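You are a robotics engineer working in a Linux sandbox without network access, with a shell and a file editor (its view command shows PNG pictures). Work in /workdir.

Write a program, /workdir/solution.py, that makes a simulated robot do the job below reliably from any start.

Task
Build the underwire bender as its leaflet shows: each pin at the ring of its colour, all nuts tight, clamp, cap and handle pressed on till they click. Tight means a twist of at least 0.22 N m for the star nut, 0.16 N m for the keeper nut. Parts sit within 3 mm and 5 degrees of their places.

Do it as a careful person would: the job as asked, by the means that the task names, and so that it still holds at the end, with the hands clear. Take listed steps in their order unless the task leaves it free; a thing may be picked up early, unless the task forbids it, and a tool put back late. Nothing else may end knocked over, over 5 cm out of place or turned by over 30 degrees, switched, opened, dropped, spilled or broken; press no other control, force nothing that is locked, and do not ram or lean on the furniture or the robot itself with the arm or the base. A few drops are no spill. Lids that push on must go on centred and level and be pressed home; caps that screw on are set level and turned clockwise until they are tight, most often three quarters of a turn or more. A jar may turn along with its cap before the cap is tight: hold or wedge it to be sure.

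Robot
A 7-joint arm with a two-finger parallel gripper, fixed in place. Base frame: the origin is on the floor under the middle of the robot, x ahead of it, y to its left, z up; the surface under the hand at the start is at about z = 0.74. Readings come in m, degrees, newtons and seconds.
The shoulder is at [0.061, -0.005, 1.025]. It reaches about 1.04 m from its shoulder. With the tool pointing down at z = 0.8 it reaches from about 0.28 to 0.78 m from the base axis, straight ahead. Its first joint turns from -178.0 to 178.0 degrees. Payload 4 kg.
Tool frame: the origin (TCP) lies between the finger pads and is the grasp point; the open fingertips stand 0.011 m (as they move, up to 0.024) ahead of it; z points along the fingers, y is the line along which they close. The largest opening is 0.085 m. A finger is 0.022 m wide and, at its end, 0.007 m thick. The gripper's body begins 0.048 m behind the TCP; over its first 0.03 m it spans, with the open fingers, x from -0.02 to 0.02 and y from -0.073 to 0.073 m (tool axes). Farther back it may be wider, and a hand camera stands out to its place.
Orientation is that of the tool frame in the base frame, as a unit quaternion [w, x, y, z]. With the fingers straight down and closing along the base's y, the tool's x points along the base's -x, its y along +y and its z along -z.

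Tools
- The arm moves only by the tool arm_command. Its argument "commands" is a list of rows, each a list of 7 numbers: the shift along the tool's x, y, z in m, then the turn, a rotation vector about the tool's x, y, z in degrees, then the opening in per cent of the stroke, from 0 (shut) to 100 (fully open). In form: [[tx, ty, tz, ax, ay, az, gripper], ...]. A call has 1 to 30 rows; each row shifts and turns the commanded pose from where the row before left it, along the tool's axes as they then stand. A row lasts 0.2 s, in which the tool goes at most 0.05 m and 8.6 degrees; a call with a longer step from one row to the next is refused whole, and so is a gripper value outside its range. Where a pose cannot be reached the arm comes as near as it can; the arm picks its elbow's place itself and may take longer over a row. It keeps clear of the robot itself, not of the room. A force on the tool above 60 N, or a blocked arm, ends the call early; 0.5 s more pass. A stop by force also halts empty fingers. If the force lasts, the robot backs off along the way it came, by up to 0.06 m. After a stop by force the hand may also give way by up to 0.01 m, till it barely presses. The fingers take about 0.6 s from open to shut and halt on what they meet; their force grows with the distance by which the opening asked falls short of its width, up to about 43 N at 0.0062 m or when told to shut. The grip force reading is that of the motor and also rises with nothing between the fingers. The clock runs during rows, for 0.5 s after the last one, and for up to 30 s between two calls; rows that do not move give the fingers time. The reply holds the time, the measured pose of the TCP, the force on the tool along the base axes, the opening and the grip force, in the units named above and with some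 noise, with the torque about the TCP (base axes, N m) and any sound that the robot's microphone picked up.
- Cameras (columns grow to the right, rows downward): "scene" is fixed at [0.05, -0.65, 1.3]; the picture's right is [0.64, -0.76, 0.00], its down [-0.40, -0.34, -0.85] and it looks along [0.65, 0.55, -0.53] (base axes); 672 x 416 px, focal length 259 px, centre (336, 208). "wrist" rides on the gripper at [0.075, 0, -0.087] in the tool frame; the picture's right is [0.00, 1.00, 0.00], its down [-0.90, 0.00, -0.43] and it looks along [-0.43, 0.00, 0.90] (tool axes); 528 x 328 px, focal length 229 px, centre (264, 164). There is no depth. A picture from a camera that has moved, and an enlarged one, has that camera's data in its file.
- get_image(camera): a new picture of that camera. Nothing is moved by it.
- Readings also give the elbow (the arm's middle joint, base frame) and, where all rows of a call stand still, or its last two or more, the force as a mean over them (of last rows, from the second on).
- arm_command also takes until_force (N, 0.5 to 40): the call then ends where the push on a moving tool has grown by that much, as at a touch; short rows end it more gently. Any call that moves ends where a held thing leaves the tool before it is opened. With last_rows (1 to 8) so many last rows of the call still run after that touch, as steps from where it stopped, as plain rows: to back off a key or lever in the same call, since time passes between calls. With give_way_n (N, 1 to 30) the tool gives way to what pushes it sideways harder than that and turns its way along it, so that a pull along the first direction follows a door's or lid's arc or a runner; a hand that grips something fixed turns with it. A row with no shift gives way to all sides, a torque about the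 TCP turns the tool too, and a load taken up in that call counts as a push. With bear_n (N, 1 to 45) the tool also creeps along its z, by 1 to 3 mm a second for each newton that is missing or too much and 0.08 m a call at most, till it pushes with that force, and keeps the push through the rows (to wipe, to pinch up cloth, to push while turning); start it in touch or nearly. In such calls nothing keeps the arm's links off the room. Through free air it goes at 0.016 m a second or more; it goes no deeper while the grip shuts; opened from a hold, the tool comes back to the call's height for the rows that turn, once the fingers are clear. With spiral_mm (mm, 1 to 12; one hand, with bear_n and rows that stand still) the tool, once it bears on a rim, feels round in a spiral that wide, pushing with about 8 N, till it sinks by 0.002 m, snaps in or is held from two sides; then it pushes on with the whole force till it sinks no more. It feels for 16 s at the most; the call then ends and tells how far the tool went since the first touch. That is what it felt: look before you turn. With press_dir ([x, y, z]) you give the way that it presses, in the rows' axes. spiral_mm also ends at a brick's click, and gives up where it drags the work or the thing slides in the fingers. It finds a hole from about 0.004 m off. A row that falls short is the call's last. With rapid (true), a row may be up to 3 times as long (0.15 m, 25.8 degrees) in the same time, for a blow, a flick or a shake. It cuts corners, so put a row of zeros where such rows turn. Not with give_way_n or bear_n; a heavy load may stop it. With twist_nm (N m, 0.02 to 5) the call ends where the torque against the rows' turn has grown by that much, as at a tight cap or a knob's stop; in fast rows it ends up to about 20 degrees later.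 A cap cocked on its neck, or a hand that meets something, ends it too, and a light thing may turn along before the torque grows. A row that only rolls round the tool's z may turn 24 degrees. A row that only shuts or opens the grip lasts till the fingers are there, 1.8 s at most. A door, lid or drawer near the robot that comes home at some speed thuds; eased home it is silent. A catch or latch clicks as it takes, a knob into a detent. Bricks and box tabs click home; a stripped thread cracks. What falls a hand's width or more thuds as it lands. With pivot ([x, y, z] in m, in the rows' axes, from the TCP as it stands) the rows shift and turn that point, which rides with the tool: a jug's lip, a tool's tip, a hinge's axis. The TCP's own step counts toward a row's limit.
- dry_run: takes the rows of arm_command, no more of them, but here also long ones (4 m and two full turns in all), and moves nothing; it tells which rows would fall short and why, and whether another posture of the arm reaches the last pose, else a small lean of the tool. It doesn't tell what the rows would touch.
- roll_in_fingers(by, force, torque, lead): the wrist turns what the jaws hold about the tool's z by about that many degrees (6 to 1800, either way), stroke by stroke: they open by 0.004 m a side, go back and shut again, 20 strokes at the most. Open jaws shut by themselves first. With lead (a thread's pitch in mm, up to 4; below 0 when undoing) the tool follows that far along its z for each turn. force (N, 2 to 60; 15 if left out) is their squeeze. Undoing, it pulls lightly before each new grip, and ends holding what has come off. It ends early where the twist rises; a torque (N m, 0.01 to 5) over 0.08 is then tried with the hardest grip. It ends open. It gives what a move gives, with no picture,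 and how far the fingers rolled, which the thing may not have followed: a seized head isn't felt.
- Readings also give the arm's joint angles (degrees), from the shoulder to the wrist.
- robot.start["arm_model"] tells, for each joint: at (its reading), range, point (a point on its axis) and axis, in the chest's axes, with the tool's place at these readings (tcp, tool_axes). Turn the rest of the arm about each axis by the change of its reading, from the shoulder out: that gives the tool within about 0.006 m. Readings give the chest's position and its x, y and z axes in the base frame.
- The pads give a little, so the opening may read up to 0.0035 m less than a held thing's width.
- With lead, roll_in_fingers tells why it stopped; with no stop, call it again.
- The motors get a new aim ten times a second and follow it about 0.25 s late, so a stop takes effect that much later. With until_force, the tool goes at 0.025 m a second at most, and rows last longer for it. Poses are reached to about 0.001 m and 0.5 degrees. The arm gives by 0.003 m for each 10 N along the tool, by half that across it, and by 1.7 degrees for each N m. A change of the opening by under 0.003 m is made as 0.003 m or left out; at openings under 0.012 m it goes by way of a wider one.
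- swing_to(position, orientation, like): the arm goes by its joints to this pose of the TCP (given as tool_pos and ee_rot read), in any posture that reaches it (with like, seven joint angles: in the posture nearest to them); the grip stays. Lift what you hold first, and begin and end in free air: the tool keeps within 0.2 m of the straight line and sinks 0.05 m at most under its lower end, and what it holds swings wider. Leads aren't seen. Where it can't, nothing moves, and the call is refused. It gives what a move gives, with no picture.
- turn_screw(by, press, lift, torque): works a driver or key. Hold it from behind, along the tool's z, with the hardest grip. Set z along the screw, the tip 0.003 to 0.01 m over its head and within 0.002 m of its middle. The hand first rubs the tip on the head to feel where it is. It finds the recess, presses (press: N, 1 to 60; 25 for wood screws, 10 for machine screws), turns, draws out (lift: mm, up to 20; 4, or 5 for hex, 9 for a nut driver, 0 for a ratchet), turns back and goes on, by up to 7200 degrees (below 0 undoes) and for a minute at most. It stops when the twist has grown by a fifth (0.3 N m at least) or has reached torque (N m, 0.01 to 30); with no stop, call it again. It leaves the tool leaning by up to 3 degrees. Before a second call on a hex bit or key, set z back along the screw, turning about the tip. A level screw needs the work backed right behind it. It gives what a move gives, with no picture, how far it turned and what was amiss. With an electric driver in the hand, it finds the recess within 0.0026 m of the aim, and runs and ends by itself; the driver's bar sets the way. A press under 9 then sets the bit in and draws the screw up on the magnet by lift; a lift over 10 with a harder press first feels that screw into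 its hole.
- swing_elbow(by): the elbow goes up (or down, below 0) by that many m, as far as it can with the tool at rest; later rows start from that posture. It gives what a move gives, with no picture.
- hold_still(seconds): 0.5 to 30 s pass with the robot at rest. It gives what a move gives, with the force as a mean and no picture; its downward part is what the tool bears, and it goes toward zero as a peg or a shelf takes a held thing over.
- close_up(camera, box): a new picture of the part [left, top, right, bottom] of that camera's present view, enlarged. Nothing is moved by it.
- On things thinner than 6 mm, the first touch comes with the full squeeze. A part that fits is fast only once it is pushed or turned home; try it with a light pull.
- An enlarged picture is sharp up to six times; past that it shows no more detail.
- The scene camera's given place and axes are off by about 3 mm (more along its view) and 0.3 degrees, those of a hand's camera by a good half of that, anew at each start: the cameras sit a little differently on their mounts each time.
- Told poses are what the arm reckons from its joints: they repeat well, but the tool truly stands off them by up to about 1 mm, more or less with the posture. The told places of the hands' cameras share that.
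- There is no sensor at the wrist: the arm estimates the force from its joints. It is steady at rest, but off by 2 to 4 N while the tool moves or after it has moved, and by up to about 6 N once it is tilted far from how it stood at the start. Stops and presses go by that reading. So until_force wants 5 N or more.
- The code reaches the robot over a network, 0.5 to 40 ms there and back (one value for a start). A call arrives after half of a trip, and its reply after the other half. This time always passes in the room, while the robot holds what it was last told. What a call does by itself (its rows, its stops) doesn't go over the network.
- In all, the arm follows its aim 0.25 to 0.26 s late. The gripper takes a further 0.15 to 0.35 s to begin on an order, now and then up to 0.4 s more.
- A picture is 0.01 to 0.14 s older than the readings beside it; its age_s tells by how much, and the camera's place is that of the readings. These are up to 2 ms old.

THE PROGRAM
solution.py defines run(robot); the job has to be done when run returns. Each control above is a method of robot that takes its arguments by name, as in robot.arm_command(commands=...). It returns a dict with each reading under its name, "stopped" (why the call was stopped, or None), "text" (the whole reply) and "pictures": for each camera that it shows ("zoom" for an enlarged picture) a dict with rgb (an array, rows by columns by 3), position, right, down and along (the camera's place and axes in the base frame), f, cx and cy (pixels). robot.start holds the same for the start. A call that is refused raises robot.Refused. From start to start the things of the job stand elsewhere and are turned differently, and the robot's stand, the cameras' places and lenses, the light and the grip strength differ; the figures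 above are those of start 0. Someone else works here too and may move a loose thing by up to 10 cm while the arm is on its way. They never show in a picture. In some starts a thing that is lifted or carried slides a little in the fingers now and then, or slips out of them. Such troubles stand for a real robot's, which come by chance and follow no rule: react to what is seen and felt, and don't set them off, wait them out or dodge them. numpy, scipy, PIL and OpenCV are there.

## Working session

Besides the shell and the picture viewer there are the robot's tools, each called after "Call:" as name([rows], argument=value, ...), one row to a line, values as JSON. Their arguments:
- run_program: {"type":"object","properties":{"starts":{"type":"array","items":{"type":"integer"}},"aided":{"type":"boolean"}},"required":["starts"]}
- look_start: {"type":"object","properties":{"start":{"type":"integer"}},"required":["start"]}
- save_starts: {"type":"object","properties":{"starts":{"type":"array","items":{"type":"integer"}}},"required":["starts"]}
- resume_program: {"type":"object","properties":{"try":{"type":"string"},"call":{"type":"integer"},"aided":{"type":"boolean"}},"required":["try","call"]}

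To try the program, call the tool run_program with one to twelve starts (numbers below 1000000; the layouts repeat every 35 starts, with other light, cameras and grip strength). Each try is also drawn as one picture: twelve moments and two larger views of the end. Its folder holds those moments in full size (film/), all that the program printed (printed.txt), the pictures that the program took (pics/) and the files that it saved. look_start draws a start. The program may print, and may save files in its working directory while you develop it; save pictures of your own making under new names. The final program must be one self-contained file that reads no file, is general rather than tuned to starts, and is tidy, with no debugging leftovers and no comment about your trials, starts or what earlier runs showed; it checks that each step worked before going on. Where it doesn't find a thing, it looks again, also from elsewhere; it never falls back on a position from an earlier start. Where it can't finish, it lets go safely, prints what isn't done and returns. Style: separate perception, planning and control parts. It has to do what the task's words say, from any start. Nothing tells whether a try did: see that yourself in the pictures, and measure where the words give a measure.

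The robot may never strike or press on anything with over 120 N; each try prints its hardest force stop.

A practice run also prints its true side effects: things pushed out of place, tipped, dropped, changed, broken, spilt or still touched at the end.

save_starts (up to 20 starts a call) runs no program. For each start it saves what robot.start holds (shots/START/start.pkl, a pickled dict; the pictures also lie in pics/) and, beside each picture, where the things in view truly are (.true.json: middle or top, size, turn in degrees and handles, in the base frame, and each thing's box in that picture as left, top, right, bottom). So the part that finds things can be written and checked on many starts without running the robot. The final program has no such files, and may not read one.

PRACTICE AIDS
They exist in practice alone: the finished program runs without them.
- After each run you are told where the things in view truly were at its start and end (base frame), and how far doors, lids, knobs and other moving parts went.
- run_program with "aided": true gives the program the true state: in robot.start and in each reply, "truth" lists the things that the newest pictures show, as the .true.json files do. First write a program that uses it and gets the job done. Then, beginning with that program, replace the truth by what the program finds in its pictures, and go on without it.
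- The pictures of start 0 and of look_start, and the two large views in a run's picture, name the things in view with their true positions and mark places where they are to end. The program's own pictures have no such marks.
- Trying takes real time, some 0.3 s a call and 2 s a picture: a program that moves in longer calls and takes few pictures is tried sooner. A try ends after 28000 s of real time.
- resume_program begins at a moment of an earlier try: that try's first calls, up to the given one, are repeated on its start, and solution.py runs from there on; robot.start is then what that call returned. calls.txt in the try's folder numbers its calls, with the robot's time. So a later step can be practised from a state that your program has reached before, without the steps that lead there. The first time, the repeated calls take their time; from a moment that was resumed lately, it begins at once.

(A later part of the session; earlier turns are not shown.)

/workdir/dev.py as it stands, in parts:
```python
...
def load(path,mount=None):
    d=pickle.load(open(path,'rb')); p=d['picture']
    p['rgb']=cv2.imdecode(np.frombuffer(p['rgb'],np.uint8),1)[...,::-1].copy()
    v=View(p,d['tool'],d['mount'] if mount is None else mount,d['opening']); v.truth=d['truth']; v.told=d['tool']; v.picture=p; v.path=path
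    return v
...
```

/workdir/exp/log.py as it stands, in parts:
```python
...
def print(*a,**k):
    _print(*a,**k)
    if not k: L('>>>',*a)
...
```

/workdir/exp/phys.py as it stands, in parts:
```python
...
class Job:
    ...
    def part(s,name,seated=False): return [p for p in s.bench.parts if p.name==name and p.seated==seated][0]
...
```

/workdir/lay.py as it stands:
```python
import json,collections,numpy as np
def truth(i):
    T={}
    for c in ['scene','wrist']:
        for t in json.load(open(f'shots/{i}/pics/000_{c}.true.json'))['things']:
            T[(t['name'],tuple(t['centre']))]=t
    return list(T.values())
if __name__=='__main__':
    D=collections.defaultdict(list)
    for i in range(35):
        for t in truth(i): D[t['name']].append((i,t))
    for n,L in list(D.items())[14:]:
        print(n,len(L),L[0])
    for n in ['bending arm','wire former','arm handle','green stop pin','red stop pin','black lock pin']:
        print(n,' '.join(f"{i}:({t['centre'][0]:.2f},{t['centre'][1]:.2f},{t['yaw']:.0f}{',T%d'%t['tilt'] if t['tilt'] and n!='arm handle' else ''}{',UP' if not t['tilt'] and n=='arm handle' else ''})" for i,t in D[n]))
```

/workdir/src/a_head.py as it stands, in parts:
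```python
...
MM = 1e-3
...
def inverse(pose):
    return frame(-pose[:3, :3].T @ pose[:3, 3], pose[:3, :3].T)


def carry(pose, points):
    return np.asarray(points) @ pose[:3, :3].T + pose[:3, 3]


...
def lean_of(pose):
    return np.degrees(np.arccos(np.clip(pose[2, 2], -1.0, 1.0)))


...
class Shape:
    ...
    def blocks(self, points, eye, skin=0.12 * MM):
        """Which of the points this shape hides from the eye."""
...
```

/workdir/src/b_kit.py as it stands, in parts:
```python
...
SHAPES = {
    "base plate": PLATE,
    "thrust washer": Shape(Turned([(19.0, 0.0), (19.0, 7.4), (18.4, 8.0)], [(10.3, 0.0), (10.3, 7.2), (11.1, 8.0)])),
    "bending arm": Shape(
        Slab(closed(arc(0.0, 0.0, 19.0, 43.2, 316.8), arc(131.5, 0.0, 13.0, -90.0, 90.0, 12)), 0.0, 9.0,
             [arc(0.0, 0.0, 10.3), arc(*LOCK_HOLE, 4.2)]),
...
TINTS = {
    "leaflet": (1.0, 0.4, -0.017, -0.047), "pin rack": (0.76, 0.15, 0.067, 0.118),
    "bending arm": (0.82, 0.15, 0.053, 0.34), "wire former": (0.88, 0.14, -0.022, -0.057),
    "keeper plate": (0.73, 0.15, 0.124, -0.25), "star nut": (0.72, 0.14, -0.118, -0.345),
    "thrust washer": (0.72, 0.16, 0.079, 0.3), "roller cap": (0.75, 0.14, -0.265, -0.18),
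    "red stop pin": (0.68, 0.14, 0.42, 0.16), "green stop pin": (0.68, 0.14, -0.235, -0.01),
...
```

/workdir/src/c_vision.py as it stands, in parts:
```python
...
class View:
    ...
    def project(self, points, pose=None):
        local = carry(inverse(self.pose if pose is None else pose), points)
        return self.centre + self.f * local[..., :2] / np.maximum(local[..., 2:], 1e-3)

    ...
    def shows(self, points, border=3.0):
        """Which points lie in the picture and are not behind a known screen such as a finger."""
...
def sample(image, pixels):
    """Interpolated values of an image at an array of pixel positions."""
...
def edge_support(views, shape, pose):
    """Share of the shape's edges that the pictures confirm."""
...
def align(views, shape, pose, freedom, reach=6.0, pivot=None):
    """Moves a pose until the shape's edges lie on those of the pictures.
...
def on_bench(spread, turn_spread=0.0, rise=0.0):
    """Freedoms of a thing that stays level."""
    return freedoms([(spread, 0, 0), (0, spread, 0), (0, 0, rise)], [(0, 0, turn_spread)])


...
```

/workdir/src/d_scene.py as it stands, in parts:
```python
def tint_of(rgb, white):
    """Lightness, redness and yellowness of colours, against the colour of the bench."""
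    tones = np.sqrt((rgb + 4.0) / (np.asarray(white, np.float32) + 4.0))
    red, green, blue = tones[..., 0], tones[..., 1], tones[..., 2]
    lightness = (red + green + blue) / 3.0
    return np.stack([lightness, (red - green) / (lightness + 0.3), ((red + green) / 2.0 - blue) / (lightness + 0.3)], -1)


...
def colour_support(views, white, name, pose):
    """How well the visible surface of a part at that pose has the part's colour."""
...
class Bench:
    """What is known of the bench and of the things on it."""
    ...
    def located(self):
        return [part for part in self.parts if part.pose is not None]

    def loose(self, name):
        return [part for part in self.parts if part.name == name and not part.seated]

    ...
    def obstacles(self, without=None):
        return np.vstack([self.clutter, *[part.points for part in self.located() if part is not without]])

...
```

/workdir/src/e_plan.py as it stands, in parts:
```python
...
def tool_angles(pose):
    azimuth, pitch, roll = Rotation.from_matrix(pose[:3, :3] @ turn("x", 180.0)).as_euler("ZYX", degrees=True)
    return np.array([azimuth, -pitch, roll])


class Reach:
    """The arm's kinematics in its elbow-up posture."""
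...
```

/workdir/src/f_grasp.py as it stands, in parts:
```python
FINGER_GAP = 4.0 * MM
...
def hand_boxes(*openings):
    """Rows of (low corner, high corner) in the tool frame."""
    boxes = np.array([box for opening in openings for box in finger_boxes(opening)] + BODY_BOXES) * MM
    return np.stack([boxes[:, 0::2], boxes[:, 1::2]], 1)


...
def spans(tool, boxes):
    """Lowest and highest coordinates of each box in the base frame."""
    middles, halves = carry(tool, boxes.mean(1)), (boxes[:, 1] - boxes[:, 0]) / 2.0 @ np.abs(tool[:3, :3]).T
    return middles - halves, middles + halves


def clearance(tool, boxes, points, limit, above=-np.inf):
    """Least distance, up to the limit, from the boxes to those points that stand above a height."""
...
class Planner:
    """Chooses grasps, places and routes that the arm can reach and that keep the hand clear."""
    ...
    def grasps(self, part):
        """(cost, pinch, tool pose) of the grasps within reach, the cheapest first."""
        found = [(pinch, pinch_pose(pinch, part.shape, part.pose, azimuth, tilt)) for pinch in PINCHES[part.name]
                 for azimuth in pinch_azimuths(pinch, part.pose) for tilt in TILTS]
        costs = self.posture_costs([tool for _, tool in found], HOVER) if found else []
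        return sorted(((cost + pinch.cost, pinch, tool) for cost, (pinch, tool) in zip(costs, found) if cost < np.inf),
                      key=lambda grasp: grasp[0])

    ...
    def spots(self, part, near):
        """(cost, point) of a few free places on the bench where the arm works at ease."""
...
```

View /workdir/v/a.png

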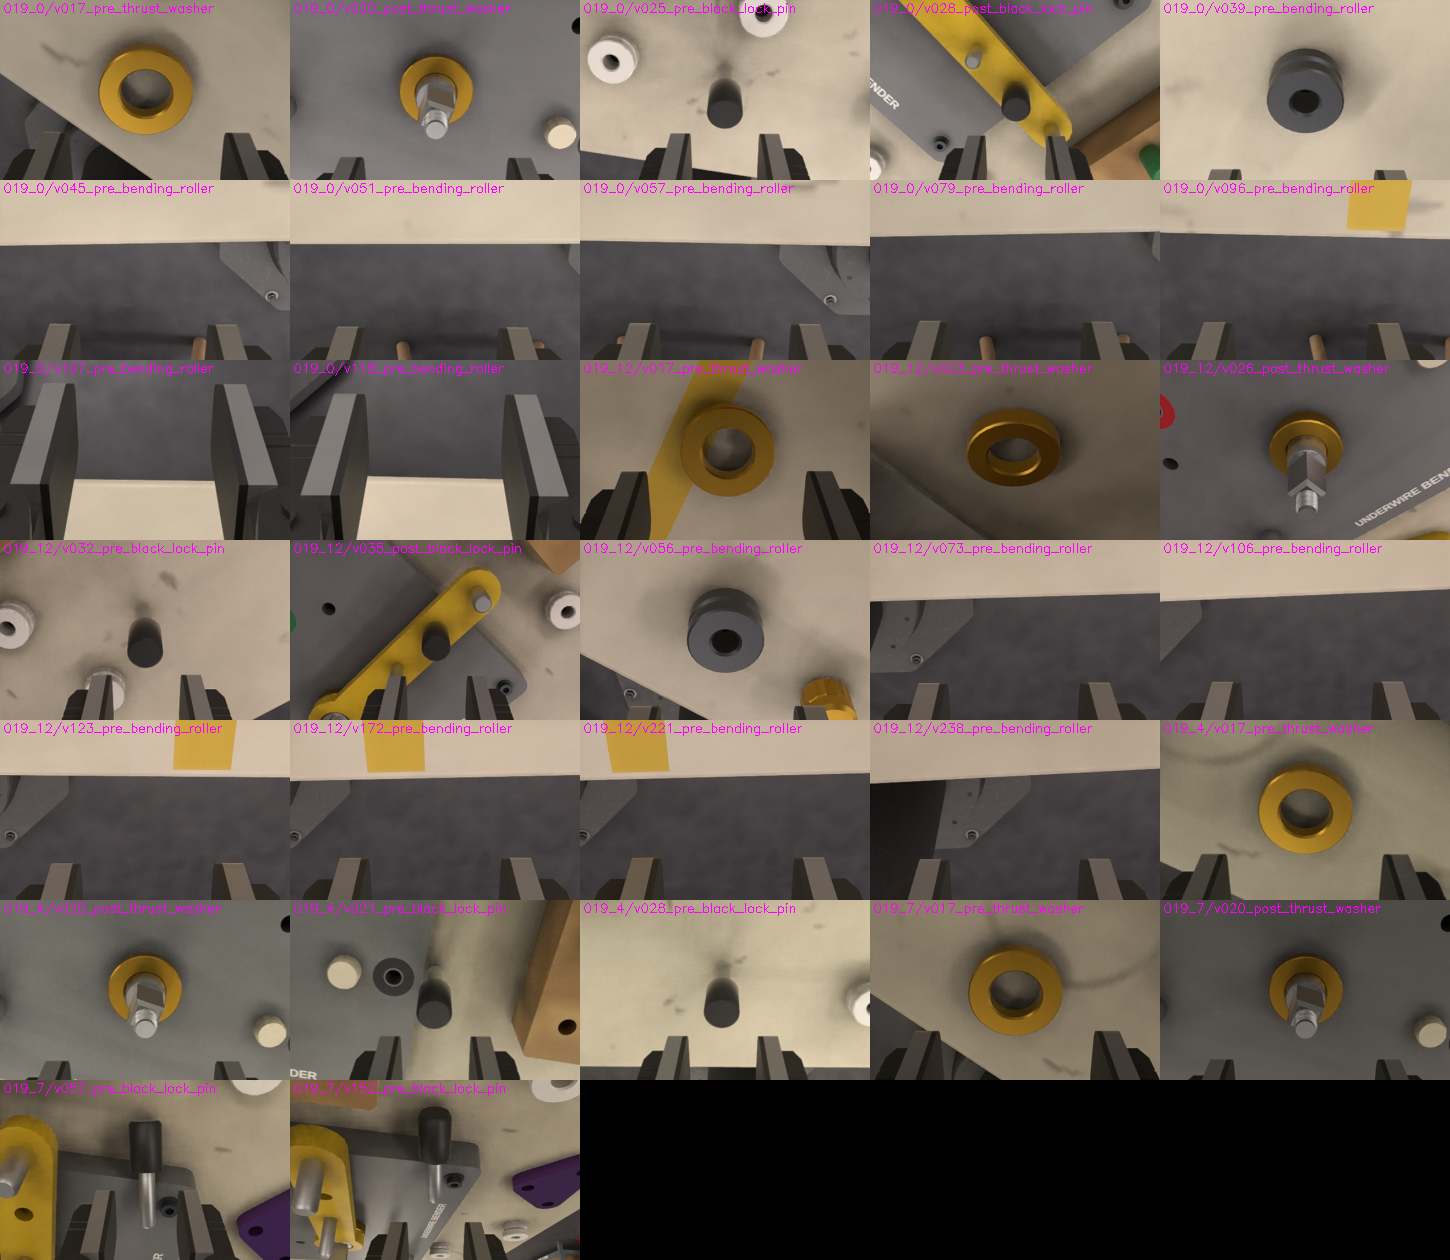

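```bash
cd /workdir && cat > exp/close1.py <<'E'
from dev import *
import re
for f in sorted(glob.glob('runs/019*/v*_pre_*.pkl')):
    d=pickle.load(open(f,'rb')); name=f.split('_pre_')[1][:-4].replace('_',' ')
    run=f.split('/')[1]; st=pickle.load(open(f'runs/{run}/state_step00.pkl','rb'))
    v=load(f); pose=d['extra']; sh=SHAPES[name]
    t=d['truth']; t=t['things'] if isinstance(t,dict) else t
    t=[x for x in t if x['name']==name]
    ok=t and min(np.linalg.norm(np.array(x['centre'])-carry(pose,sh.middle)) for x in t)<0.006
    if not ok: continue
    spin = 0.0 if sh.is_round and abs(pose[2, 2]) > 0.9 else 3.0
    out=[]
    for n in (LOOK_ALIKES if name in LOOK_ALIKES else [name]):
        s=SHAPES[n]
        p=align([v],s,pose,on_bench(3*MM,spin,0.4*MM),10.0)
        pts=s.spots[~s.blocks(s.spots, carry(inverse(p), v.eye), 0.8 * MM)]; pts=carry(p,pts); px=v.project(pts[v.shows(pts)])
        ti=tint_of(sample(v.smooth,px),st['white'])
        out.append('%s e %.2f c %.2f tint %s L %s'%(n,edge_support([v],s,p),colour_support([v],st['white'],n,p),np.round(np.median(ti,0),3).tolist(),np.percentile(ti[:,0],[10,90])))
    print(f[5:-4][:22],' | '.join(out),TINTS[name])
E
python3 -m exp.close1 | sed 's/0000000[0-9]*//g; s/9999999[0-9]*//g'
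```

```text
019_start0/v017_pre_th thrust washer e 0.79 c 0.63 tint [0.777999997138977, 0.07900000363588333, 0.33000001311302185] L [0.65 0.88] (0.72, 0.16, 0.079, 0.3)
019_start0/v021_pre_be bending arm e 0.88 c 0.67 tint [0.8100000023841858, 0.04800000041723251, 0.29499998688697815] L [0.76 0.87] (0.82, 0.15, 0.053, 0.34)
019_start0/v025_pre_bl black lock pin e 0.72 c 0.28 tint [0.6399999856948853, -0.003, -0.010] L [0.56 0.85] (0.54, 0.12, -0.015, -0.045)
019_start0/v029_pre_wi wire former e 0.85 c 0.52 tint [1.0149999856948853, -0.02199999988079071, -0.057] L [0.96 1.09] (0.88, 0.14, -0.022, -0.057)
019_start0/v033_pre_st star nut e 0.80 c 0.72 tint [0.7630000114440918, -0.11100000143051147, -0.335999995470047] L [0.67 0.78] (0.72, 0.14, -0.118, -0.345)
019_start0/v035_pre_st star nut e 0.74 c 0.67 tint [0.7850000262260437, -0.1, -0.3149999976158142] L [0.68 0.81] (0.72, 0.14, -0.118, -0.345)
019_start0/v039_pre_be bending roller e 0.77 c 0.32 tint [0.7250000238418579, -0.02199999988079071, -0.054999999701976776] L [0.6  0.77] | guide roller e 0.77 c 0.05 tint [0.7250000238418579, -0.02199999988079071, -0.054999999701976776] L [0.6  0.77] | keeper nut e 0.82 c 0.44 tint [0.7319999933242798, -0.023, -0.061000000685453415] L [0.62 0.77] (0.61, 0.11, -0.026, -0.063)
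019_start12/v017_pre_t thrust washer e 0.78 c 0.68 tint [0.675000011920929, 0.08500000089406967, 0.33799999952316284] L [0.62 0.72] (0.72, 0.16, 0.079, 0.3)
019_start12/v023_pre_t thrust washer e 0.79 c 0.24 tint [0.5059999823570251, 0.11500000208616257, 0.39399999380111694] L [0.46 0.63] (0.72, 0.16, 0.079, 0.3)
019_start12/v027_pre_b bending arm e 0.93 c 0.60 tint [0.8949999809265137, 0.05, 0.3059999942779541] L [0.86 0.93] (0.82, 0.15, 0.053, 0.34)
019_start12/v032_pre_b black lock pin e 0.67 c 0.31 tint [0.597000002861023, 0.001, -0.00800000037997961] L [0.54 0.79] (0.54, 0.12, -0.015, -0.045)
019_start12/v036_pre_w wire former e 0.81 c 0.76 tint [0.902999997138977, -0.01, -0.0560000017285347] L [0.82 0.99] (0.88, 0.14, -0.022, -0.057)
019_start12/v042_pre_w wire former e 0.80 c 0.74 tint [0.9229999780654907, -0.01, -0.057] L [0.83 1.  ] (0.88, 0.14, -0.022, -0.057)
019_start12/v046_pre_s star nut e 0.72 c 0.61 tint [0.7059999704360962, -0.09600000083446503, -0.30799999833106995] L [0.56 0.73] (0.72, 0.14, -0.118, -0.345)
019_start12/v052_pre_s star nut e 0.74 c 0.61 tint [0.7009999752044678, -0.09600000083446503, -0.30399999022483826] L [0.55 0.73] (0.72, 0.14, -0.118, -0.345)
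019_start12/v056_pre_b bending roller e 0.82 c 0.19 tint [0.7760000228881836, -0.02199999988079071, -0.06499999761581421] L [0.49 0.81] | guide roller e 0.82 c 0.05 tint [0.7760000228881836, -0.02199999988079071, -0.06499999761581421] L [0.49 0.81] | keeper nut e 0.80 c 0.40 tint [0.7710000276565552, -0.02199999988079071, -0.06499999761581421] L [0.61 0.81] (0.61, 0.11, -0.026, -0.063)
019_start4/v017_pre_th thrust washer e 0.75 c 0.59 tint [0.7789999842643738, 0.08100000023841858, 0.3409999907016754] L [0.64 0.89] (0.72, 0.16, 0.079, 0.3)
019_start4/v021_pre_bl black lock pin e 0.75 c 0.34 tint [0.6679999828338623, -0.008999999612569809, -0.035999998450279236] L [0.5  0.75] (0.54, 0.12, -0.015, -0.045)
019_start4/v023_pre_be bending arm e 0.86 c 0.59 tint [0.8429999947547913, 0.0430000014603138, 0.27399998903274536] L [0.78 0.92] (0.82, 0.15, 0.053, 0.34)
019_start4/v028_pre_bl black lock pin e 0.69 c 0.21 tint [0.675000011920929, -0.004000000189989805, -0.007000000216066837] L [0.6  0.92] (0.54, 0.12, -0.015, -0.045)
019_start7/v017_pre_th thrust washer e 0.79 c 0.64 tint [0.7689999938011169, 0.0860000029206276, 0.3440000116825104] L [0.66 0.85] (0.72, 0.16, 0.079, 0.3)
019_start7/v021_pre_be bending arm e 0.89 c 0.57 tint [0.8629999756813049, 0.046, 0.27799999713897705] L [0.8  0.95] (0.82, 0.15, 0.053, 0.34)
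```

```bash
cd /workdir && cat >> dev.py <<'E'

def restore(run,name):
    st=pickle.load(open(f'/workdir/runs/{run}/state_{name}.pkl','rb'))
    b=Bench(st['parts'][0][1])
    for p,(n,pose,seated,last) in zip(b.parts,st['parts']): p.pose,p.seated,p.last_seen=pose,seated,last
    b.white,b.top,b.rings,b.clutter=st['white'],st['top'],st['rings'],st['clutter']
    return b,st
def reach_of(start): return Reach(pickle.load(open(f'/workdir/shots/{start%35}/start.pkl','rb')))
def pf(b,p): return np.round(carry(inverse(b.plate),p)*1e3,1)
E
cat exp/plan.py | head -70; ls shots | tr '\n' ' '; ./lg 019_start7 220 | sed -n 17,45p
```

```text
from exp.data import *
from exp.layouts import plate_of
from lay import truth
def world(i):
    P=plate_of(i); B=Bench(P); T=[t for t in truth(i) if t['name'] in PINCHES]
    B.top=carry(B.origin,[(-0.54,-0.215,0),(0.52,-0.215,0),(0.52,0.32,0),(-0.54,0.32,0)]); B.rings={'red stop pin':STOP_HOLES[3],'green stop pin':STOP_HOLES[1]}
    B.parts[1].pose=B.origin@frame((-0.018,0.16,0.0035),turn('x',60)); B.parts[2].pose=B.origin@flat(0.1885,0.04,0)
    for t in T:
        p=[p for p in B.parts if p.name==t['name'] and p.pose is None]
        if p: p[0].pose=tpose(t)
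    for n,y in (('red stop pin',0.084),('green stop pin',0.04)):
        p=B.loose(n)[0]
        if p.pose is None: p.pose=B.origin@flat(0.1885,y,0.023)
    return B
class A: pass
if __name__=='__main__':
  for i in (range(int(sys.argv[1]),35,2) if len(sys.argv)==2 else map(int,sys.argv[2:])):
    s=pickle.load(open(f'shots/{i}/start.pkl','rb')); reach=Reach(s); B=world(i); pl=Planner(reach,B); out=[]; t0=time.time()
    sc=A(); sc.bench=B; sc.planner=pl; b=Builder(None,sc)
    nv=sum(pl.viewpoint(carry(B.origin,(x,y,0)),0.3) is None for x,y in Scout.SURVEY)
    if nv: out.append(f'{nv} views lacking')
    at=pl.viewpoint(carry(B.origin,(0,0,0)),0.3)
    for step in STEPS:
        parts=[p for p in B.loose(step.name) if p.pose is not None]
        if not parts:
            p=B.loose(step.name)[0]
        else:
          note=''; b.stagings=0
          for k in range(5):
            try: p,m,direct=b._choose(step)
            except Trouble as e: note+=' FAIL'; p=parts[0]; break
            try:
                pl.route(at,shifted(m.pick,HOVER*UP),hand_boxes(m.opening)); keep=p.pose; p.pose=None
                at=shifted(m.place,(step.entry*MM+0.022 if direct else 0.03)*UP)
                pl.route(shifted(m.pick,HOVER*UP),at,np.vstack([hand_boxes(m.pinch.width*MM),load_box(p.shape,m.hold)]))
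            except Trouble: note+=' NOROUTE'
            p.pose=m.place@m.hold; at=shifted(m.place,(step.entry*MM+0.035 if direct else 0.05)*UP)
            if not direct or m.cost>25: note+=(' ['+p.name+']' if p.name!=step.name else '')+' %s%.0f(%.0f,%.0f)'%('D' if direct else 'S' if p.pose[2,2]>0.9 else 'L',m.cost,tool_angles(m.pick)[1],tool_angles(m.place)[1])
            if direct: break
          else: note+=' LOOP'
          if note and not (step.name=='arm handle' and note.count('(')<3 and note.upper()==note and 'O' not in note and 'F' not in note): out.append(step.name.split()[-1]+note)
        p=p if p.name==step.name else B.loose(step.name)[0]; p.pose=B.seat(step); p.seated=True
        if step.fit=='press':
            t=pl.pressing(p)
            if t is None or abs(tool_angles(t)[1])>1: out.append('press %s %s'%(step.name,t is not None and round(tool_angles(t)[1])))
    print(i,'%.0fs'%(time.time()-t0),'; '.join(out),flush=True)
0 1 10 11 12 13 14 15 16 17 18 19 2 20 21 22 23 24 25 26 27 28 29 3 30 31 32 33 34 4 5 6 7 8 9  111.9 c57   inspect 21 0.68 [-0.1  -0.05  0.1 ] 0.0 deg at [-195.    32.9    1.4] true [([-195.4, 32.9, 1.5], 0, 0.0)]
 115.0 c59    down left 0.4  F [-1.  -0.2 -0.4]
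 116.1 c60   grasped w 26.0 j [ 42.  64.  16.  53. -16.  65. -28.]
 120.7 c63   hold 22 0.83 [ 0.06  0.15 -0.03] [ 0.01  0.22 -0.06] w 26.0
 120.7 c64   seat 23 [ 0.14 -0.21  0.01] entry [0. 0. 0.]
 125.6 c67    down left 2.0  F [-1.4  0.9  1.8]
 125.6 c67   lowered True [0.17 0.44 0.95] j [ 35.  50.  36.  90. -35.  52. -77.]
 127.9 c70   on peg 24 True 0.67 0.67 0.63 0.53 0.42 0.38 0.33 0.20 0.19 0.22 0.20 0.20 0.17 0.16 0.08 [0.03 0.16 0.54] yaw -0.0 true [([62.7, 0.2, 25.5], 0, -90.0)]
 127.9 c70 STEP 2 black lock pin
 129.7 c71 >>> black lock pin: the fingers cannot get at it; trying again
 132.4 c72   search black lock pin [116.8 -54.7   1.7]
 177.9 c106   inventory leaflet [-103.1  216.4  117. ] lean 60; pin rack [187.9  40.1   1. ] lean 0; black lock pin [115.7 -55.1  -3.3] lean 99; wire former [-307.6   47.7   -5.1] lean 0; star nut [-241.9 -115.6   -7. ] 
 177.9 c106 >>> black lock pin: the fingers cannot get at it; trying again
 190.5 c107   search black lock pin [115.7 -55.1  -3.3]
 237.7 c144   inventory leaflet [-103.1  216.4  117. ] lean 60; pin rack [188.   40.1   0.9] lean 0; black lock pin [115.5 -54.5  -3.5] lean 96; wire former [-307.4   47.8   -5. ] lean 0; star nut [-242.  -115.4   -7. ] 
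 237.7 c144  choose black lock pin [115.5 -54.5  -3.5] stage to [279.3 -69.3  10.9] lean 90 cost 47.4 [-81. -10.  -0.] [-80.  -4.  -0.] pinch 16.0
 252.3 c146   inspect 57 0.21 [-0.93 -2.13 -0.14] 1.3 deg at [115.5 -54.5  -3.5] true [([116.7, -54.8, 2.5], 115, -159.0)]
 252.3 c146 >>> black lock pin: it is not where it was seen; trying again
 253.5 c147   search black lock pin [115.7 -55.1  -3.3]
 300.0 c182   inventory leaflet [-103.1  216.4  117. ] lean 60; pin rack [188.   40.    1.1] lean 0; black lock pin [115.7 -56.2  12.6] lean 145; wire former [-307.6   47.8   -5. ] lean 0; star nut [-242.  -115.6   -7.1]
 300.0 c182 >>> black lock pin: the fingers cannot get at it; trying again
 300.0 c182   search black lock pin [115.7 -56.2  12.6]
 354.8 c216 >>> black lock pin: it is nowhere in sight; trying again
 354.8 c216   search black lock pin [115.7 -56.2  12.6]
 408.3 c251   inventory leaflet [-103.1  216.4  117. ] lean 60; pin rack [188.   40.    0.9] lean 0; black lock pin [471.  140.6  10.4] lean 0; wire former [-307.3   47.7   -5.1] lean 0; star nut [-241.9 -115.6   -7.1] l
 408.3 c251 >>> black lock pin: the fingers cannot get at it; trying again
 408.3 c251   search black lock pin [471.  140.6  10.4]
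 476.1 c286     ! arm_command   {'out of reach, approached as far as the arm can': 'row 2 (row 2: joint 7 at its end (1 is at the shoulder); short by 0.013 m and 1.0 degrees)'} j [  72.   78.  102.   74.   96.  -78. -176
 476.9 c287     ! arm_command   {'out of reach, approached as far as the arm can': 'row 1 (row 1: joint 7 at its end (1 is at the shoulder); short by 0.025 m and 0.0 degrees)'} j [  71.   81.  109.   73.   91.  -84. -175
```

```bash
cd /workdir && cat > exp/lean.py <<'E'
from dev import *
b,st=restore('019_start7','step02'); pl=Planner(reach_of(7),b); part=b.loose('black lock pin')[0]
print(pf(b,part.middle),lean_of(part.pose),pf(b,carry(part.pose,(0,0,0))),pf(b,carry(part.pose,(0,0,.053))))
pts=b.obstacles(part)
for cost,pinch,tool in pl.grasps(part):
    w=pinch.width*MM; bx=hand_boxes(w,w+2*FINGER_GAP)
    bottoms = spans(tool, bx)[0][:, 2]
    gaps={p.name:round(clearance(tool,bx,p.points,0.009,bottoms[:-5].min())*1e3,1) for p in b.located() if p is not part}
    print(round(cost,1),np.round(tool_angles(tool)),pf(b,tool[:3,3]),'low %.1f'%((bottoms.min()-b.z)*1e3),{k:v for k,v in gaps.items() if v<9})
E
python3 -m exp.lean; ./lg 019_start7 200 | tail -30 | cut -c1-260
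```

```text
[116.8 -54.7   1.7] 116.02939108667316 [ 93.4 -59.4  13.3] [140.1 -50.   -9.9]
0.7 [-79.  -0.  -0.] [130.4 -52.    9.9] low 1.5 {'base plate': 4.2, 'bending arm': 1.3}
0.9 [101.  -0.  -0.] [130.4 -52.    9.9] low 1.5 {'base plate': 4.2, 'bending arm': 1.3}
1.1 [-79. -10.  -0.] [132.5 -51.6  11.5] low 1.5 {'base plate': 2.3, 'bending arm': 1.3}
1.2 [101. -10.  -0.] [126.3 -52.8  11.5] low 1.5 {'base plate': 1.9, 'bending arm': 1.3}
1.9 [-79.  10.  -0.] [126.3 -52.8  11.5] low 1.5 {'base plate': 1.9, 'bending arm': 1.3}
2.0 [101.  10.  -0.] [132.5 -51.6  11.5] low 1.5 {'base plate': 2.3, 'bending arm': 1.3}
3.0 [-79. -20.  -0.] [134.6 -51.2  12.2] low 1.5 {'base plate': 1.2, 'bending arm': 1.3}
3.1 [101. -20.  -0.] [122.8 -53.5  12.2] low 1.5 {'base plate': 0.2, 'bending arm': 4.4}
4.3 [-79.  20.  -0.] [122.8 -53.5  12.2] low 1.5 {'base plate': 0.2, 'bending arm': 4.4}
4.4 [101.  20.   0.] [134.6 -51.2  12.2] low 1.5 {'base plate': 1.2, 'bending arm': 1.3}
6.4 [-79. -30.  -0.] [136.8 -50.7  12.2] low 1.5 {'base plate': 0.3, 'bending arm': 1.3}
6.4 [101. -30.  -0.] [119.8 -54.1  12.2] low 1.5 {'base plate': 0.0, 'bending arm': 2.2}
8.2 [-79.  30.  -0.] [119.8 -54.1  12.2] low 1.5 {'base plate': 0.0, 'bending arm': 2.2}
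8.2 [101.  30.  -0.] [136.8 -50.7  12.2] low 1.5 {'base plate': 0.3, 'bending arm': 1.3}
8.6 [-79. -35.  -0.] [138.  -50.5  11.8] low 1.5 {'base plate': 0.9, 'pin rack': 6.7, 'bending arm': 1.3}
8.6 [101. -35.  -0.] [118.5 -54.4  11.8] low 1.5 {'base plate': 0.0, 'bending arm': 0.0}
10.5 [-79.  35.  -0.] [118.5 -54.4  11.8] low 1.5 {'base plate': 0.0, 'bending arm': 0.0}
10.6 [101.  35.  -0.] [138.  -50.5  11.8] low 1.5 {'base plate': 0.9, 'pin rack': 6.7, 'bending arm': 1.3}
11.2 [101. -40.  -0.] [117.4 -54.6  11.3] low 1.5 {'base plate': 0.0, 'bending arm': 0.0}
11.2 [-79. -40.  -0.] [139.2 -50.2  11.3] low 1.5 {'base plate': 0.3, 'pin rack': 3.0, 'bending arm': 1.3, 'green stop pin': 7.1}
13.6 [101.  40.  -0.] [139.2 -50.2  11.3] low 1.5 {'base plate': 0.3, 'pin rack': 3.0, 'bending arm': 1.3, 'green stop pin': 7.1}
13.6 [-79.  40.  -0.] [117.4 -54.6  11.3] low 1.5 {'base plate': 0.0, 'bending arm': 0.0}
14.2 [101. -45.  -0.] [116.5 -54.8  10.6] low 1.5 {'base plate': 0.0, 'bending arm': 0.0}
14.2 [-79. -45.  -0.] [140.5 -50.   10.6] low 1.5 {'base plate': 1.5, 'pin rack': 0.0, 'bending arm': 1.3, 'green stop pin': 0.8}
17.2 [101.  45.  -0.] [140.5 -50.   10.6] low 1.5 {'base plate': 1.5, 'pin rack': 0.0, 'bending arm': 1.3, 'green stop pin': 0.8}
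17.4 [-79.  45.  -0.] [116.5 -54.8  10.6] low 1.5 {'base plate': 0.0, 'bending arm': 0.0}
21.2 [101.  50.  -0.] [141.9 -49.7   9.6] low 1.5 {'base plate': 2.8, 'pin rack': 0.0, 'bending arm': 2.3, 'green stop pin': 0.0}
21.7 [-79.  50.   0.] [115.8 -54.9   9.6] low 1.5 {'base plate': 0.0, 'bending arm': 0.0}
25.5 [101.  55.  -0.] [143.9 -49.3   8.5] low 1.5 {'base plate': 4.6, 'pin rack': 0.0, 'bending arm': 4.9, 'green stop pin': 0.0}
26.4 [-79.  55.   0.] [115.3 -55.    8.5] low 1.5 {'base plate': 0.0, 'bending arm': 0.0}
 408.3 c251   inventory leaflet [-103.1  216.4  117. ] lean 60; pin rack [188.   40.    0.9] lean 0; black lock pin [471.  140.6  10.4] lean 0; wire former [-307.3   47.7   -5.1] lean 0; star nut [-24
 408.3 c251 >>> black lock pin: the fingers cannot get at it; trying again
 408.3 c251   search black lock pin [471.  140.6  10.4]
 476.1 c286     ! arm_command   {'out of reach, approached as far as the arm can': 'row 2 (row 2: joint 7 at its end (1 is at the shoulder); short by 0.013 m and 1.0 degrees)'} j [  72.   78.  102.   
 476.9 c287     ! arm_command   {'out of reach, approached as far as the arm can': 'row 1 (row 1: joint 7 at its end (1 is at the shoulder); short by 0.025 m and 0.0 degrees)'} j [  71.   81.  109.   
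 486.4 c288     ! swing_to    j [ 25.  -3.   4. 105.   0.  52.  -0.] w 84.8 z 1099.4 F [ 0.9  0.5 -0.3]
 494.9 c294   inventory leaflet [-103.1  216.4  117. ] lean 60; pin rack [187.9  39.9   1. ] lean 0; black lock pin [130.1 -52.2  10.6] lean 180; wire former [-307.3   47.7   -5.1] lean 0; star nut [-
 494.9 c294 >>> black lock pin: the fingers cannot get at it; trying again
 494.9 c294   search black lock pin [130.1 -52.2  10.6]
 547.7 c328   inventory leaflet [-103.1  216.4  117. ] lean 60; pin rack [188.   40.2   0.7] lean 0; black lock pin [471.2 141.   10.4] lean 0; wire former [-307.5   47.8   -5.2] lean 0; star nut [-24
 547.7 c328 >>> black lock pin: the fingers cannot get at it; trying again
 559.6 c329   search black lock pin [471.2 141.   10.4]
 617.8 c364     ! arm_command   {'out of reach, approached as far as the arm can': 'row 2 (row 2: joint 7 at its end (1 is at the shoulder); short by 0.017 m and 0.0 degrees)'} j [  71.   82.  108.   
 618.5 c365     ! arm_command   {'out of reach, approached as far as the arm can': 'row 1 (row 1: joint 7 at its end (1 is at the shoulder); short by 0.029 m and 0.0 degrees)'} j [  72.   79.  105.   
 628.1 c366     ! swing_to    j [ 22.  -3.   2. 105.   0.  52.   0.] w 84.8 z 1099.9 F [-1.1  0.8  0.6]
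 636.7 c372   inventory leaflet [-103.1  216.4  117. ] lean 60; pin rack [188.   39.8   1.1] lean 0; black lock pin [118.2 -54.8   8.3] lean 130; wire former [-307.5   47.8   -5.2] lean 0; star nut [-
 636.7 c372  choose black lock pin [118.2 -54.8   8.3] stage to [276.3 -69.9   9.7] lean 90 cost 57.6 [-79. -40.  -0.] [-80.  -0.   0.] pinch 16.0
 651.3 c374   inspect 152 0.23 [ 0.32 -2.12 -0.18] 0.5 deg at [118.2 -54.8   8.3] true [([116.7, -54.8, 2.5], 115, -159.0)]
 651.3 c374 >>> black lock pin: it is not where it was seen; trying again
 651.3 c374   search black lock pin [471.2 141.   10.4]
 720.8 c419   inventory leaflet [-103.1  216.4  117. ] lean 60; pin rack [188.1  40.    1.1] lean 0; black lock pin [471.2 140.9  10.4] lean 0; wire former [-307.5   47.7   -5.2] lean 0; star nut [-24
 720.8 c419 >>> black lock pin: the fingers cannot get at it; trying again
 733.8 c420   search black lock pin [471.2 140.9  10.4]
 806.4 c464   inventory leaflet [-103.1  216.4  117. ] lean 60; pin rack [188.   40.1   1. ] lean 0; black lock pin [472.  141.1  10.5] lean 0; wire former [-307.4   47.7   -5. ] lean 0; star nut [-24
 806.4 c464 >>> black lock pin: the fingers cannot get at it; trying again
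 806.4 c464   search black lock pin [472.  141.1  10.5]
 881.9 c503   inventory leaflet [-103.1  216.4  117. ] lean 60; pin rack [187.8  40.    1.1] lean 0; black lock pin [470.6 140.8  10.4] lean 0; wire former [-307.5   47.8   -5. ] lean 0; star nut [-24
 881.9 c503 >>> black lock pin: the fingers cannot get at it; trying again
 881.9 c503 >>> Giving up: the black lock pin could not be fitted. Not done: black lock pin, wire former, star nut, bending roller, wire clamp, arm handle, roller cap, guide roller, guide roller, guid
 895.5 c505 END cpu 205 MB 358
```

```bash
cd /workdir && grep -E "view|swing_elbow|out of reach" runs/019_start7/log.txt | sed -n '1,16p;90,135p' | cut -c1-150; grep -m3 -i "elbow" runs/019_start7/calls.txt; python3 - <<'E'
import pickle
s=pickle.load(open('/workdir/shots/7/start.pkl','rb')); print(s['arm_model'])
E
```

```text
  13.5 c5    view 2 [ 34.  20.   5. 113.  24.  26. -48.]
  15.7 c7    view 3 [  8.  16.  -3. 108.   3.  50. -12.]
  18.5 c9    view 4 [-26.  16.   2. 111.  -8.  44.  34.]
  20.6 c11    view 5 [ -8.  18.   0. 112.  -6.  29.  13.]
  22.9 c13    view 6 [-24.  33.  -5.  91. -12.  33.  29.]
  25.5 c15    view 7 [14. 30.  9. 97. -3. 28. -5.]
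  28.3 c17    view 8 [ 45.  40.  20.  78.   0.  41. -32.]
  29.1 c18     ! swing_elbow   {'out of reach, approached as far as the arm can': 'row 1'} j [ 45.  40.  20.  78.   0.  41. -32.] w 85.2 z 926.7 F [ 0
  31.8 c20    view 9 [ 58.  64.  24.  32.   2.  67. -51.]
  33.3 c21     ! swing_elbow   {'out of reach, approached as far as the arm can': 'row 1'} j [ 55.  63.   7.  31.  18.  68. -56.] w 85.2 z 924.8 F [-1
  35.7 c23    view 10 [ 57.  38.   8.  80.  20.  48. -63.]
  37.8 c25    view 11 [ 75.  44.   9.  69.  20.  60. -77.]
  40.2 c27    view 12 [ 68.  19.  14. 114.  28.  36. -77.]
  44.6 c29    view 13 [  38.   40.   24.   85.  -18.   59. -105.]
  45.8 c30     ! swing_elbow   {'out of reach, approached as far as the arm can': 'row 1'} j [  32.   38.   14.   85.  -10.   58. -111.] w 85.2 z 874.
  48.9 c32    view 14 [ 19.  39.  -7.  85.   6.  57. -45.]
 332.7 c198    view 81 [-29.  14.   4. 122. -17.  31.  46.]
 335.0 c200    view 82 [ -4.  21.   5. 115. -12.  24.  18.]
 337.4 c202    view 83 [-21.  34.  -1.  93. -16.  29.  33.]
 339.9 c204    view 84 [18. 32. 14. 99. -9. 25. -0.]
 342.4 c206    view 85 [ 49.  44.  27.  79.  -8.  39. -27.]
 343.6 c207     ! swing_elbow   {'out of reach, approached as far as the arm can': 'row 1'} j [ 45.  43.  20.  79.   1.  38. -33.] w 84.8 z 898.4 F [-
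 346.4 c209    view 86 [ 59.  65.  25.  34.   2.  63. -52.]
 347.7 c210     ! swing_elbow   {'out of reach, approached as far as the arm can': 'row 1'} j [ 56.  65.  12.  33.  15.  64. -57.] w 84.8 z 895.7 F [-
 350.1 c212    view 87 [ 60.  41.  13.  82.  17.  43. -62.]
 352.2 c214    view 88 [ 76.  46.  12.  71.  18.  56. -78.]
 354.8 c216    view 89 [ 72.  23.  19. 117.  28.  29. -78.]
 366.1 c218    view 90 [ 13.  23.   2. 116.   5.  26. -16.]
 367.8 c220    view 91 [ -6.  17.  -4. 127.   1.  21.   2.]
 369.9 c222    view 92 [ -4.  28.  -2. 110.   1.  21.   1.]
 372.1 c224    view 93 [ 29.  31.  10. 105.   4.  25. -25.]
 374.2 c226    view 94 [ 38.  21.  12. 121.   6.  25. -32.]
 380.1 c228    view 95 [ 44.  24.  19. 115.  12.  20. -39.]
 382.2 c230    view 96 [ 17.  18.   8. 112.  -2.  45.  -8.]
 385.0 c232    view 97 [-25.  15.   8. 122. -20.  32.  48.]
 387.3 c234    view 98 [ -2.  21.   8. 116. -15.  24.  21.]
 389.7 c236    view 99 [-18.  35.   3.  94. -22.  30.  37.]
 392.2 c238    view 100 [ 21.  32.  18.  99. -14.  25.   4.]
 394.8 c240    view 101 [ 51.  44.  30.  80. -12.  38. -24.]
 395.8 c241     ! swing_elbow   {'out of reach, approached as far as the arm can': 'row 1'} j [ 48.  43.  26.  80.  -6.  38. -28.] w 84.8 z 898.8 F [-
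 398.6 c243    view 102 [ 60.  65.  31.  35.  -5.  63. -50.]
 399.8 c244     ! swing_elbow   {'out of reach, approached as far as the arm can': 'row 1'} j [ 58.  64.  22.  35.   4.  63. -53.] w 84.8 z 896.8 F [-
 402.1 c246    view 103 [ 66.  42.  23.  82.   7.  42. -55.]
 403.4 c247     ! swing_elbow   {'out of reach, approached as far as the arm can': 'row 1'} j [ 59.  40.  10.  82.  20.  43. -65.] w 84.8 z 898.3 F [-
 405.7 c249    view 104 [ 76.  46.  11.  71.  19.  56. -79.]
 408.3 c251    view 105 [ 71.  23.  18. 117.  29.  30. -79.]
 425.5 c253    view 106 [-58.  46. -41. 113. -18. -10.  56.]
 429.3 c254     ! swing_elbow   {'out of reach, approached as far as the arm can': 'row 1'} j [-40.  39. -13. 113.  54. -18. -25.] w 84.8 z 864.3 F [-
 431.7 c256    view 107 [-56.  48. -51.  96.  51.  33. -16.]
 434.2 c257     ! swing_elbow   {'out of reach, approached as far as the arm can': 'row 1'} j [-40.  38. -21.  97.   6.  24.  21.] w 84.8 z 868.0 F [-
 436.1 c259    view 108 [-53.  45. -34. 110.   7.  -8.  28.]
 439.4 c260     ! swing_elbow   {'out of reach, approached as far as the arm can': 'row 1'} j [-34.  39.  -6. 110.  61. -20. -36.] w 84.8 z 865.5 F [-
 441.7 c262    view 109 [-46.  49.  -5.  90. 112. -48. -55.]
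 444.2 c264    view 110 [  -5.   37.   30.  100.  123.  -34. -110.]
 445.4 c265     ! swing_elbow   {'out of reach, approached as far as the arm can': 'row 1'} j [ -10.   36.   21.  100.  131.  -30. -115.] w 84.8 z 869
 452.2 c267    view 111 [  74.   36.   65.  116.  129.  -30. -161.]
 453.5 c268     ! swing_elbow   {'out of reach, approached as far as the arm can': 'row 1'} j [  70.   32.   56.  116.  141.  -25. -171.] w 84.8 z 899
 455.6 c270    view 112 [  60.   31.   72.  114.  143.  -56. -152.]
 457.5 c271     ! swing_elbow   {'out of reach, approached as far as the arm can': 'row 1'} j [  41.   20.   39.  113.  163.  -47. -173.] w 84.8 z 915
 460.2 c273    view 113 [   5.   18.   46.  123.  142.  -38. -113.]
 461.6 c274     ! swing_elbow   {'out of reach, approached as far as the arm can': 'row 1'} j [  -9.   16.   28.  122.  151.  -35. -122.] w 84.8 z 905
 463.9 c276    view 114 [  12.   22.   26.  116.  150.  -27. -145.]
18 29.1 s swing_elbow
21 33.3 s swing_elbow
30 45.8 s swing_elbow
{'at': [-29.16, 23.07, -66.4, 79.09, 21.06, 91.05, 144.94], 'range': [[-175.0, 175.0], [-126.0, 126.0], [-175.0, 175.0], [2.0, 145.0], [-175.0, 175.0], [-117.0, 117.0], [-175.0, 175.0]], 'point': [[0.06, 0.0, -0.1284], [0.0574, -0.0047, 0.0], [0.1263, -0.0504, 0.1935], [0.1948, -0.0858, 0.3894], [0.3621, 0.0386, 0.3958], [0.4487, 0.0995, 0.398], [0.4489, 0.0998, 0.2305]], 'axis': [[0.0, 0.0, 1.0], [0.4872, 0.8733, 0.0], [-0.3423, 0.1909, -0.92], [-0.5412, 0.7604, 0.3591], [-0.819, -0.5734, -0.02], [-0.5735, 0.8192, -0.0001], [-0.0014, -0.0009, 1.0]], 'slides': [False, False, False, False, False, False, False], 'tcp': [0.4491, 0.0999, 0.0885], 'tool_axes': [[-1.0, 0.0011, -0.0014], [0.0011, 1.0, 0.0009], [0.0014, 0.0009, -1.0]]}
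```

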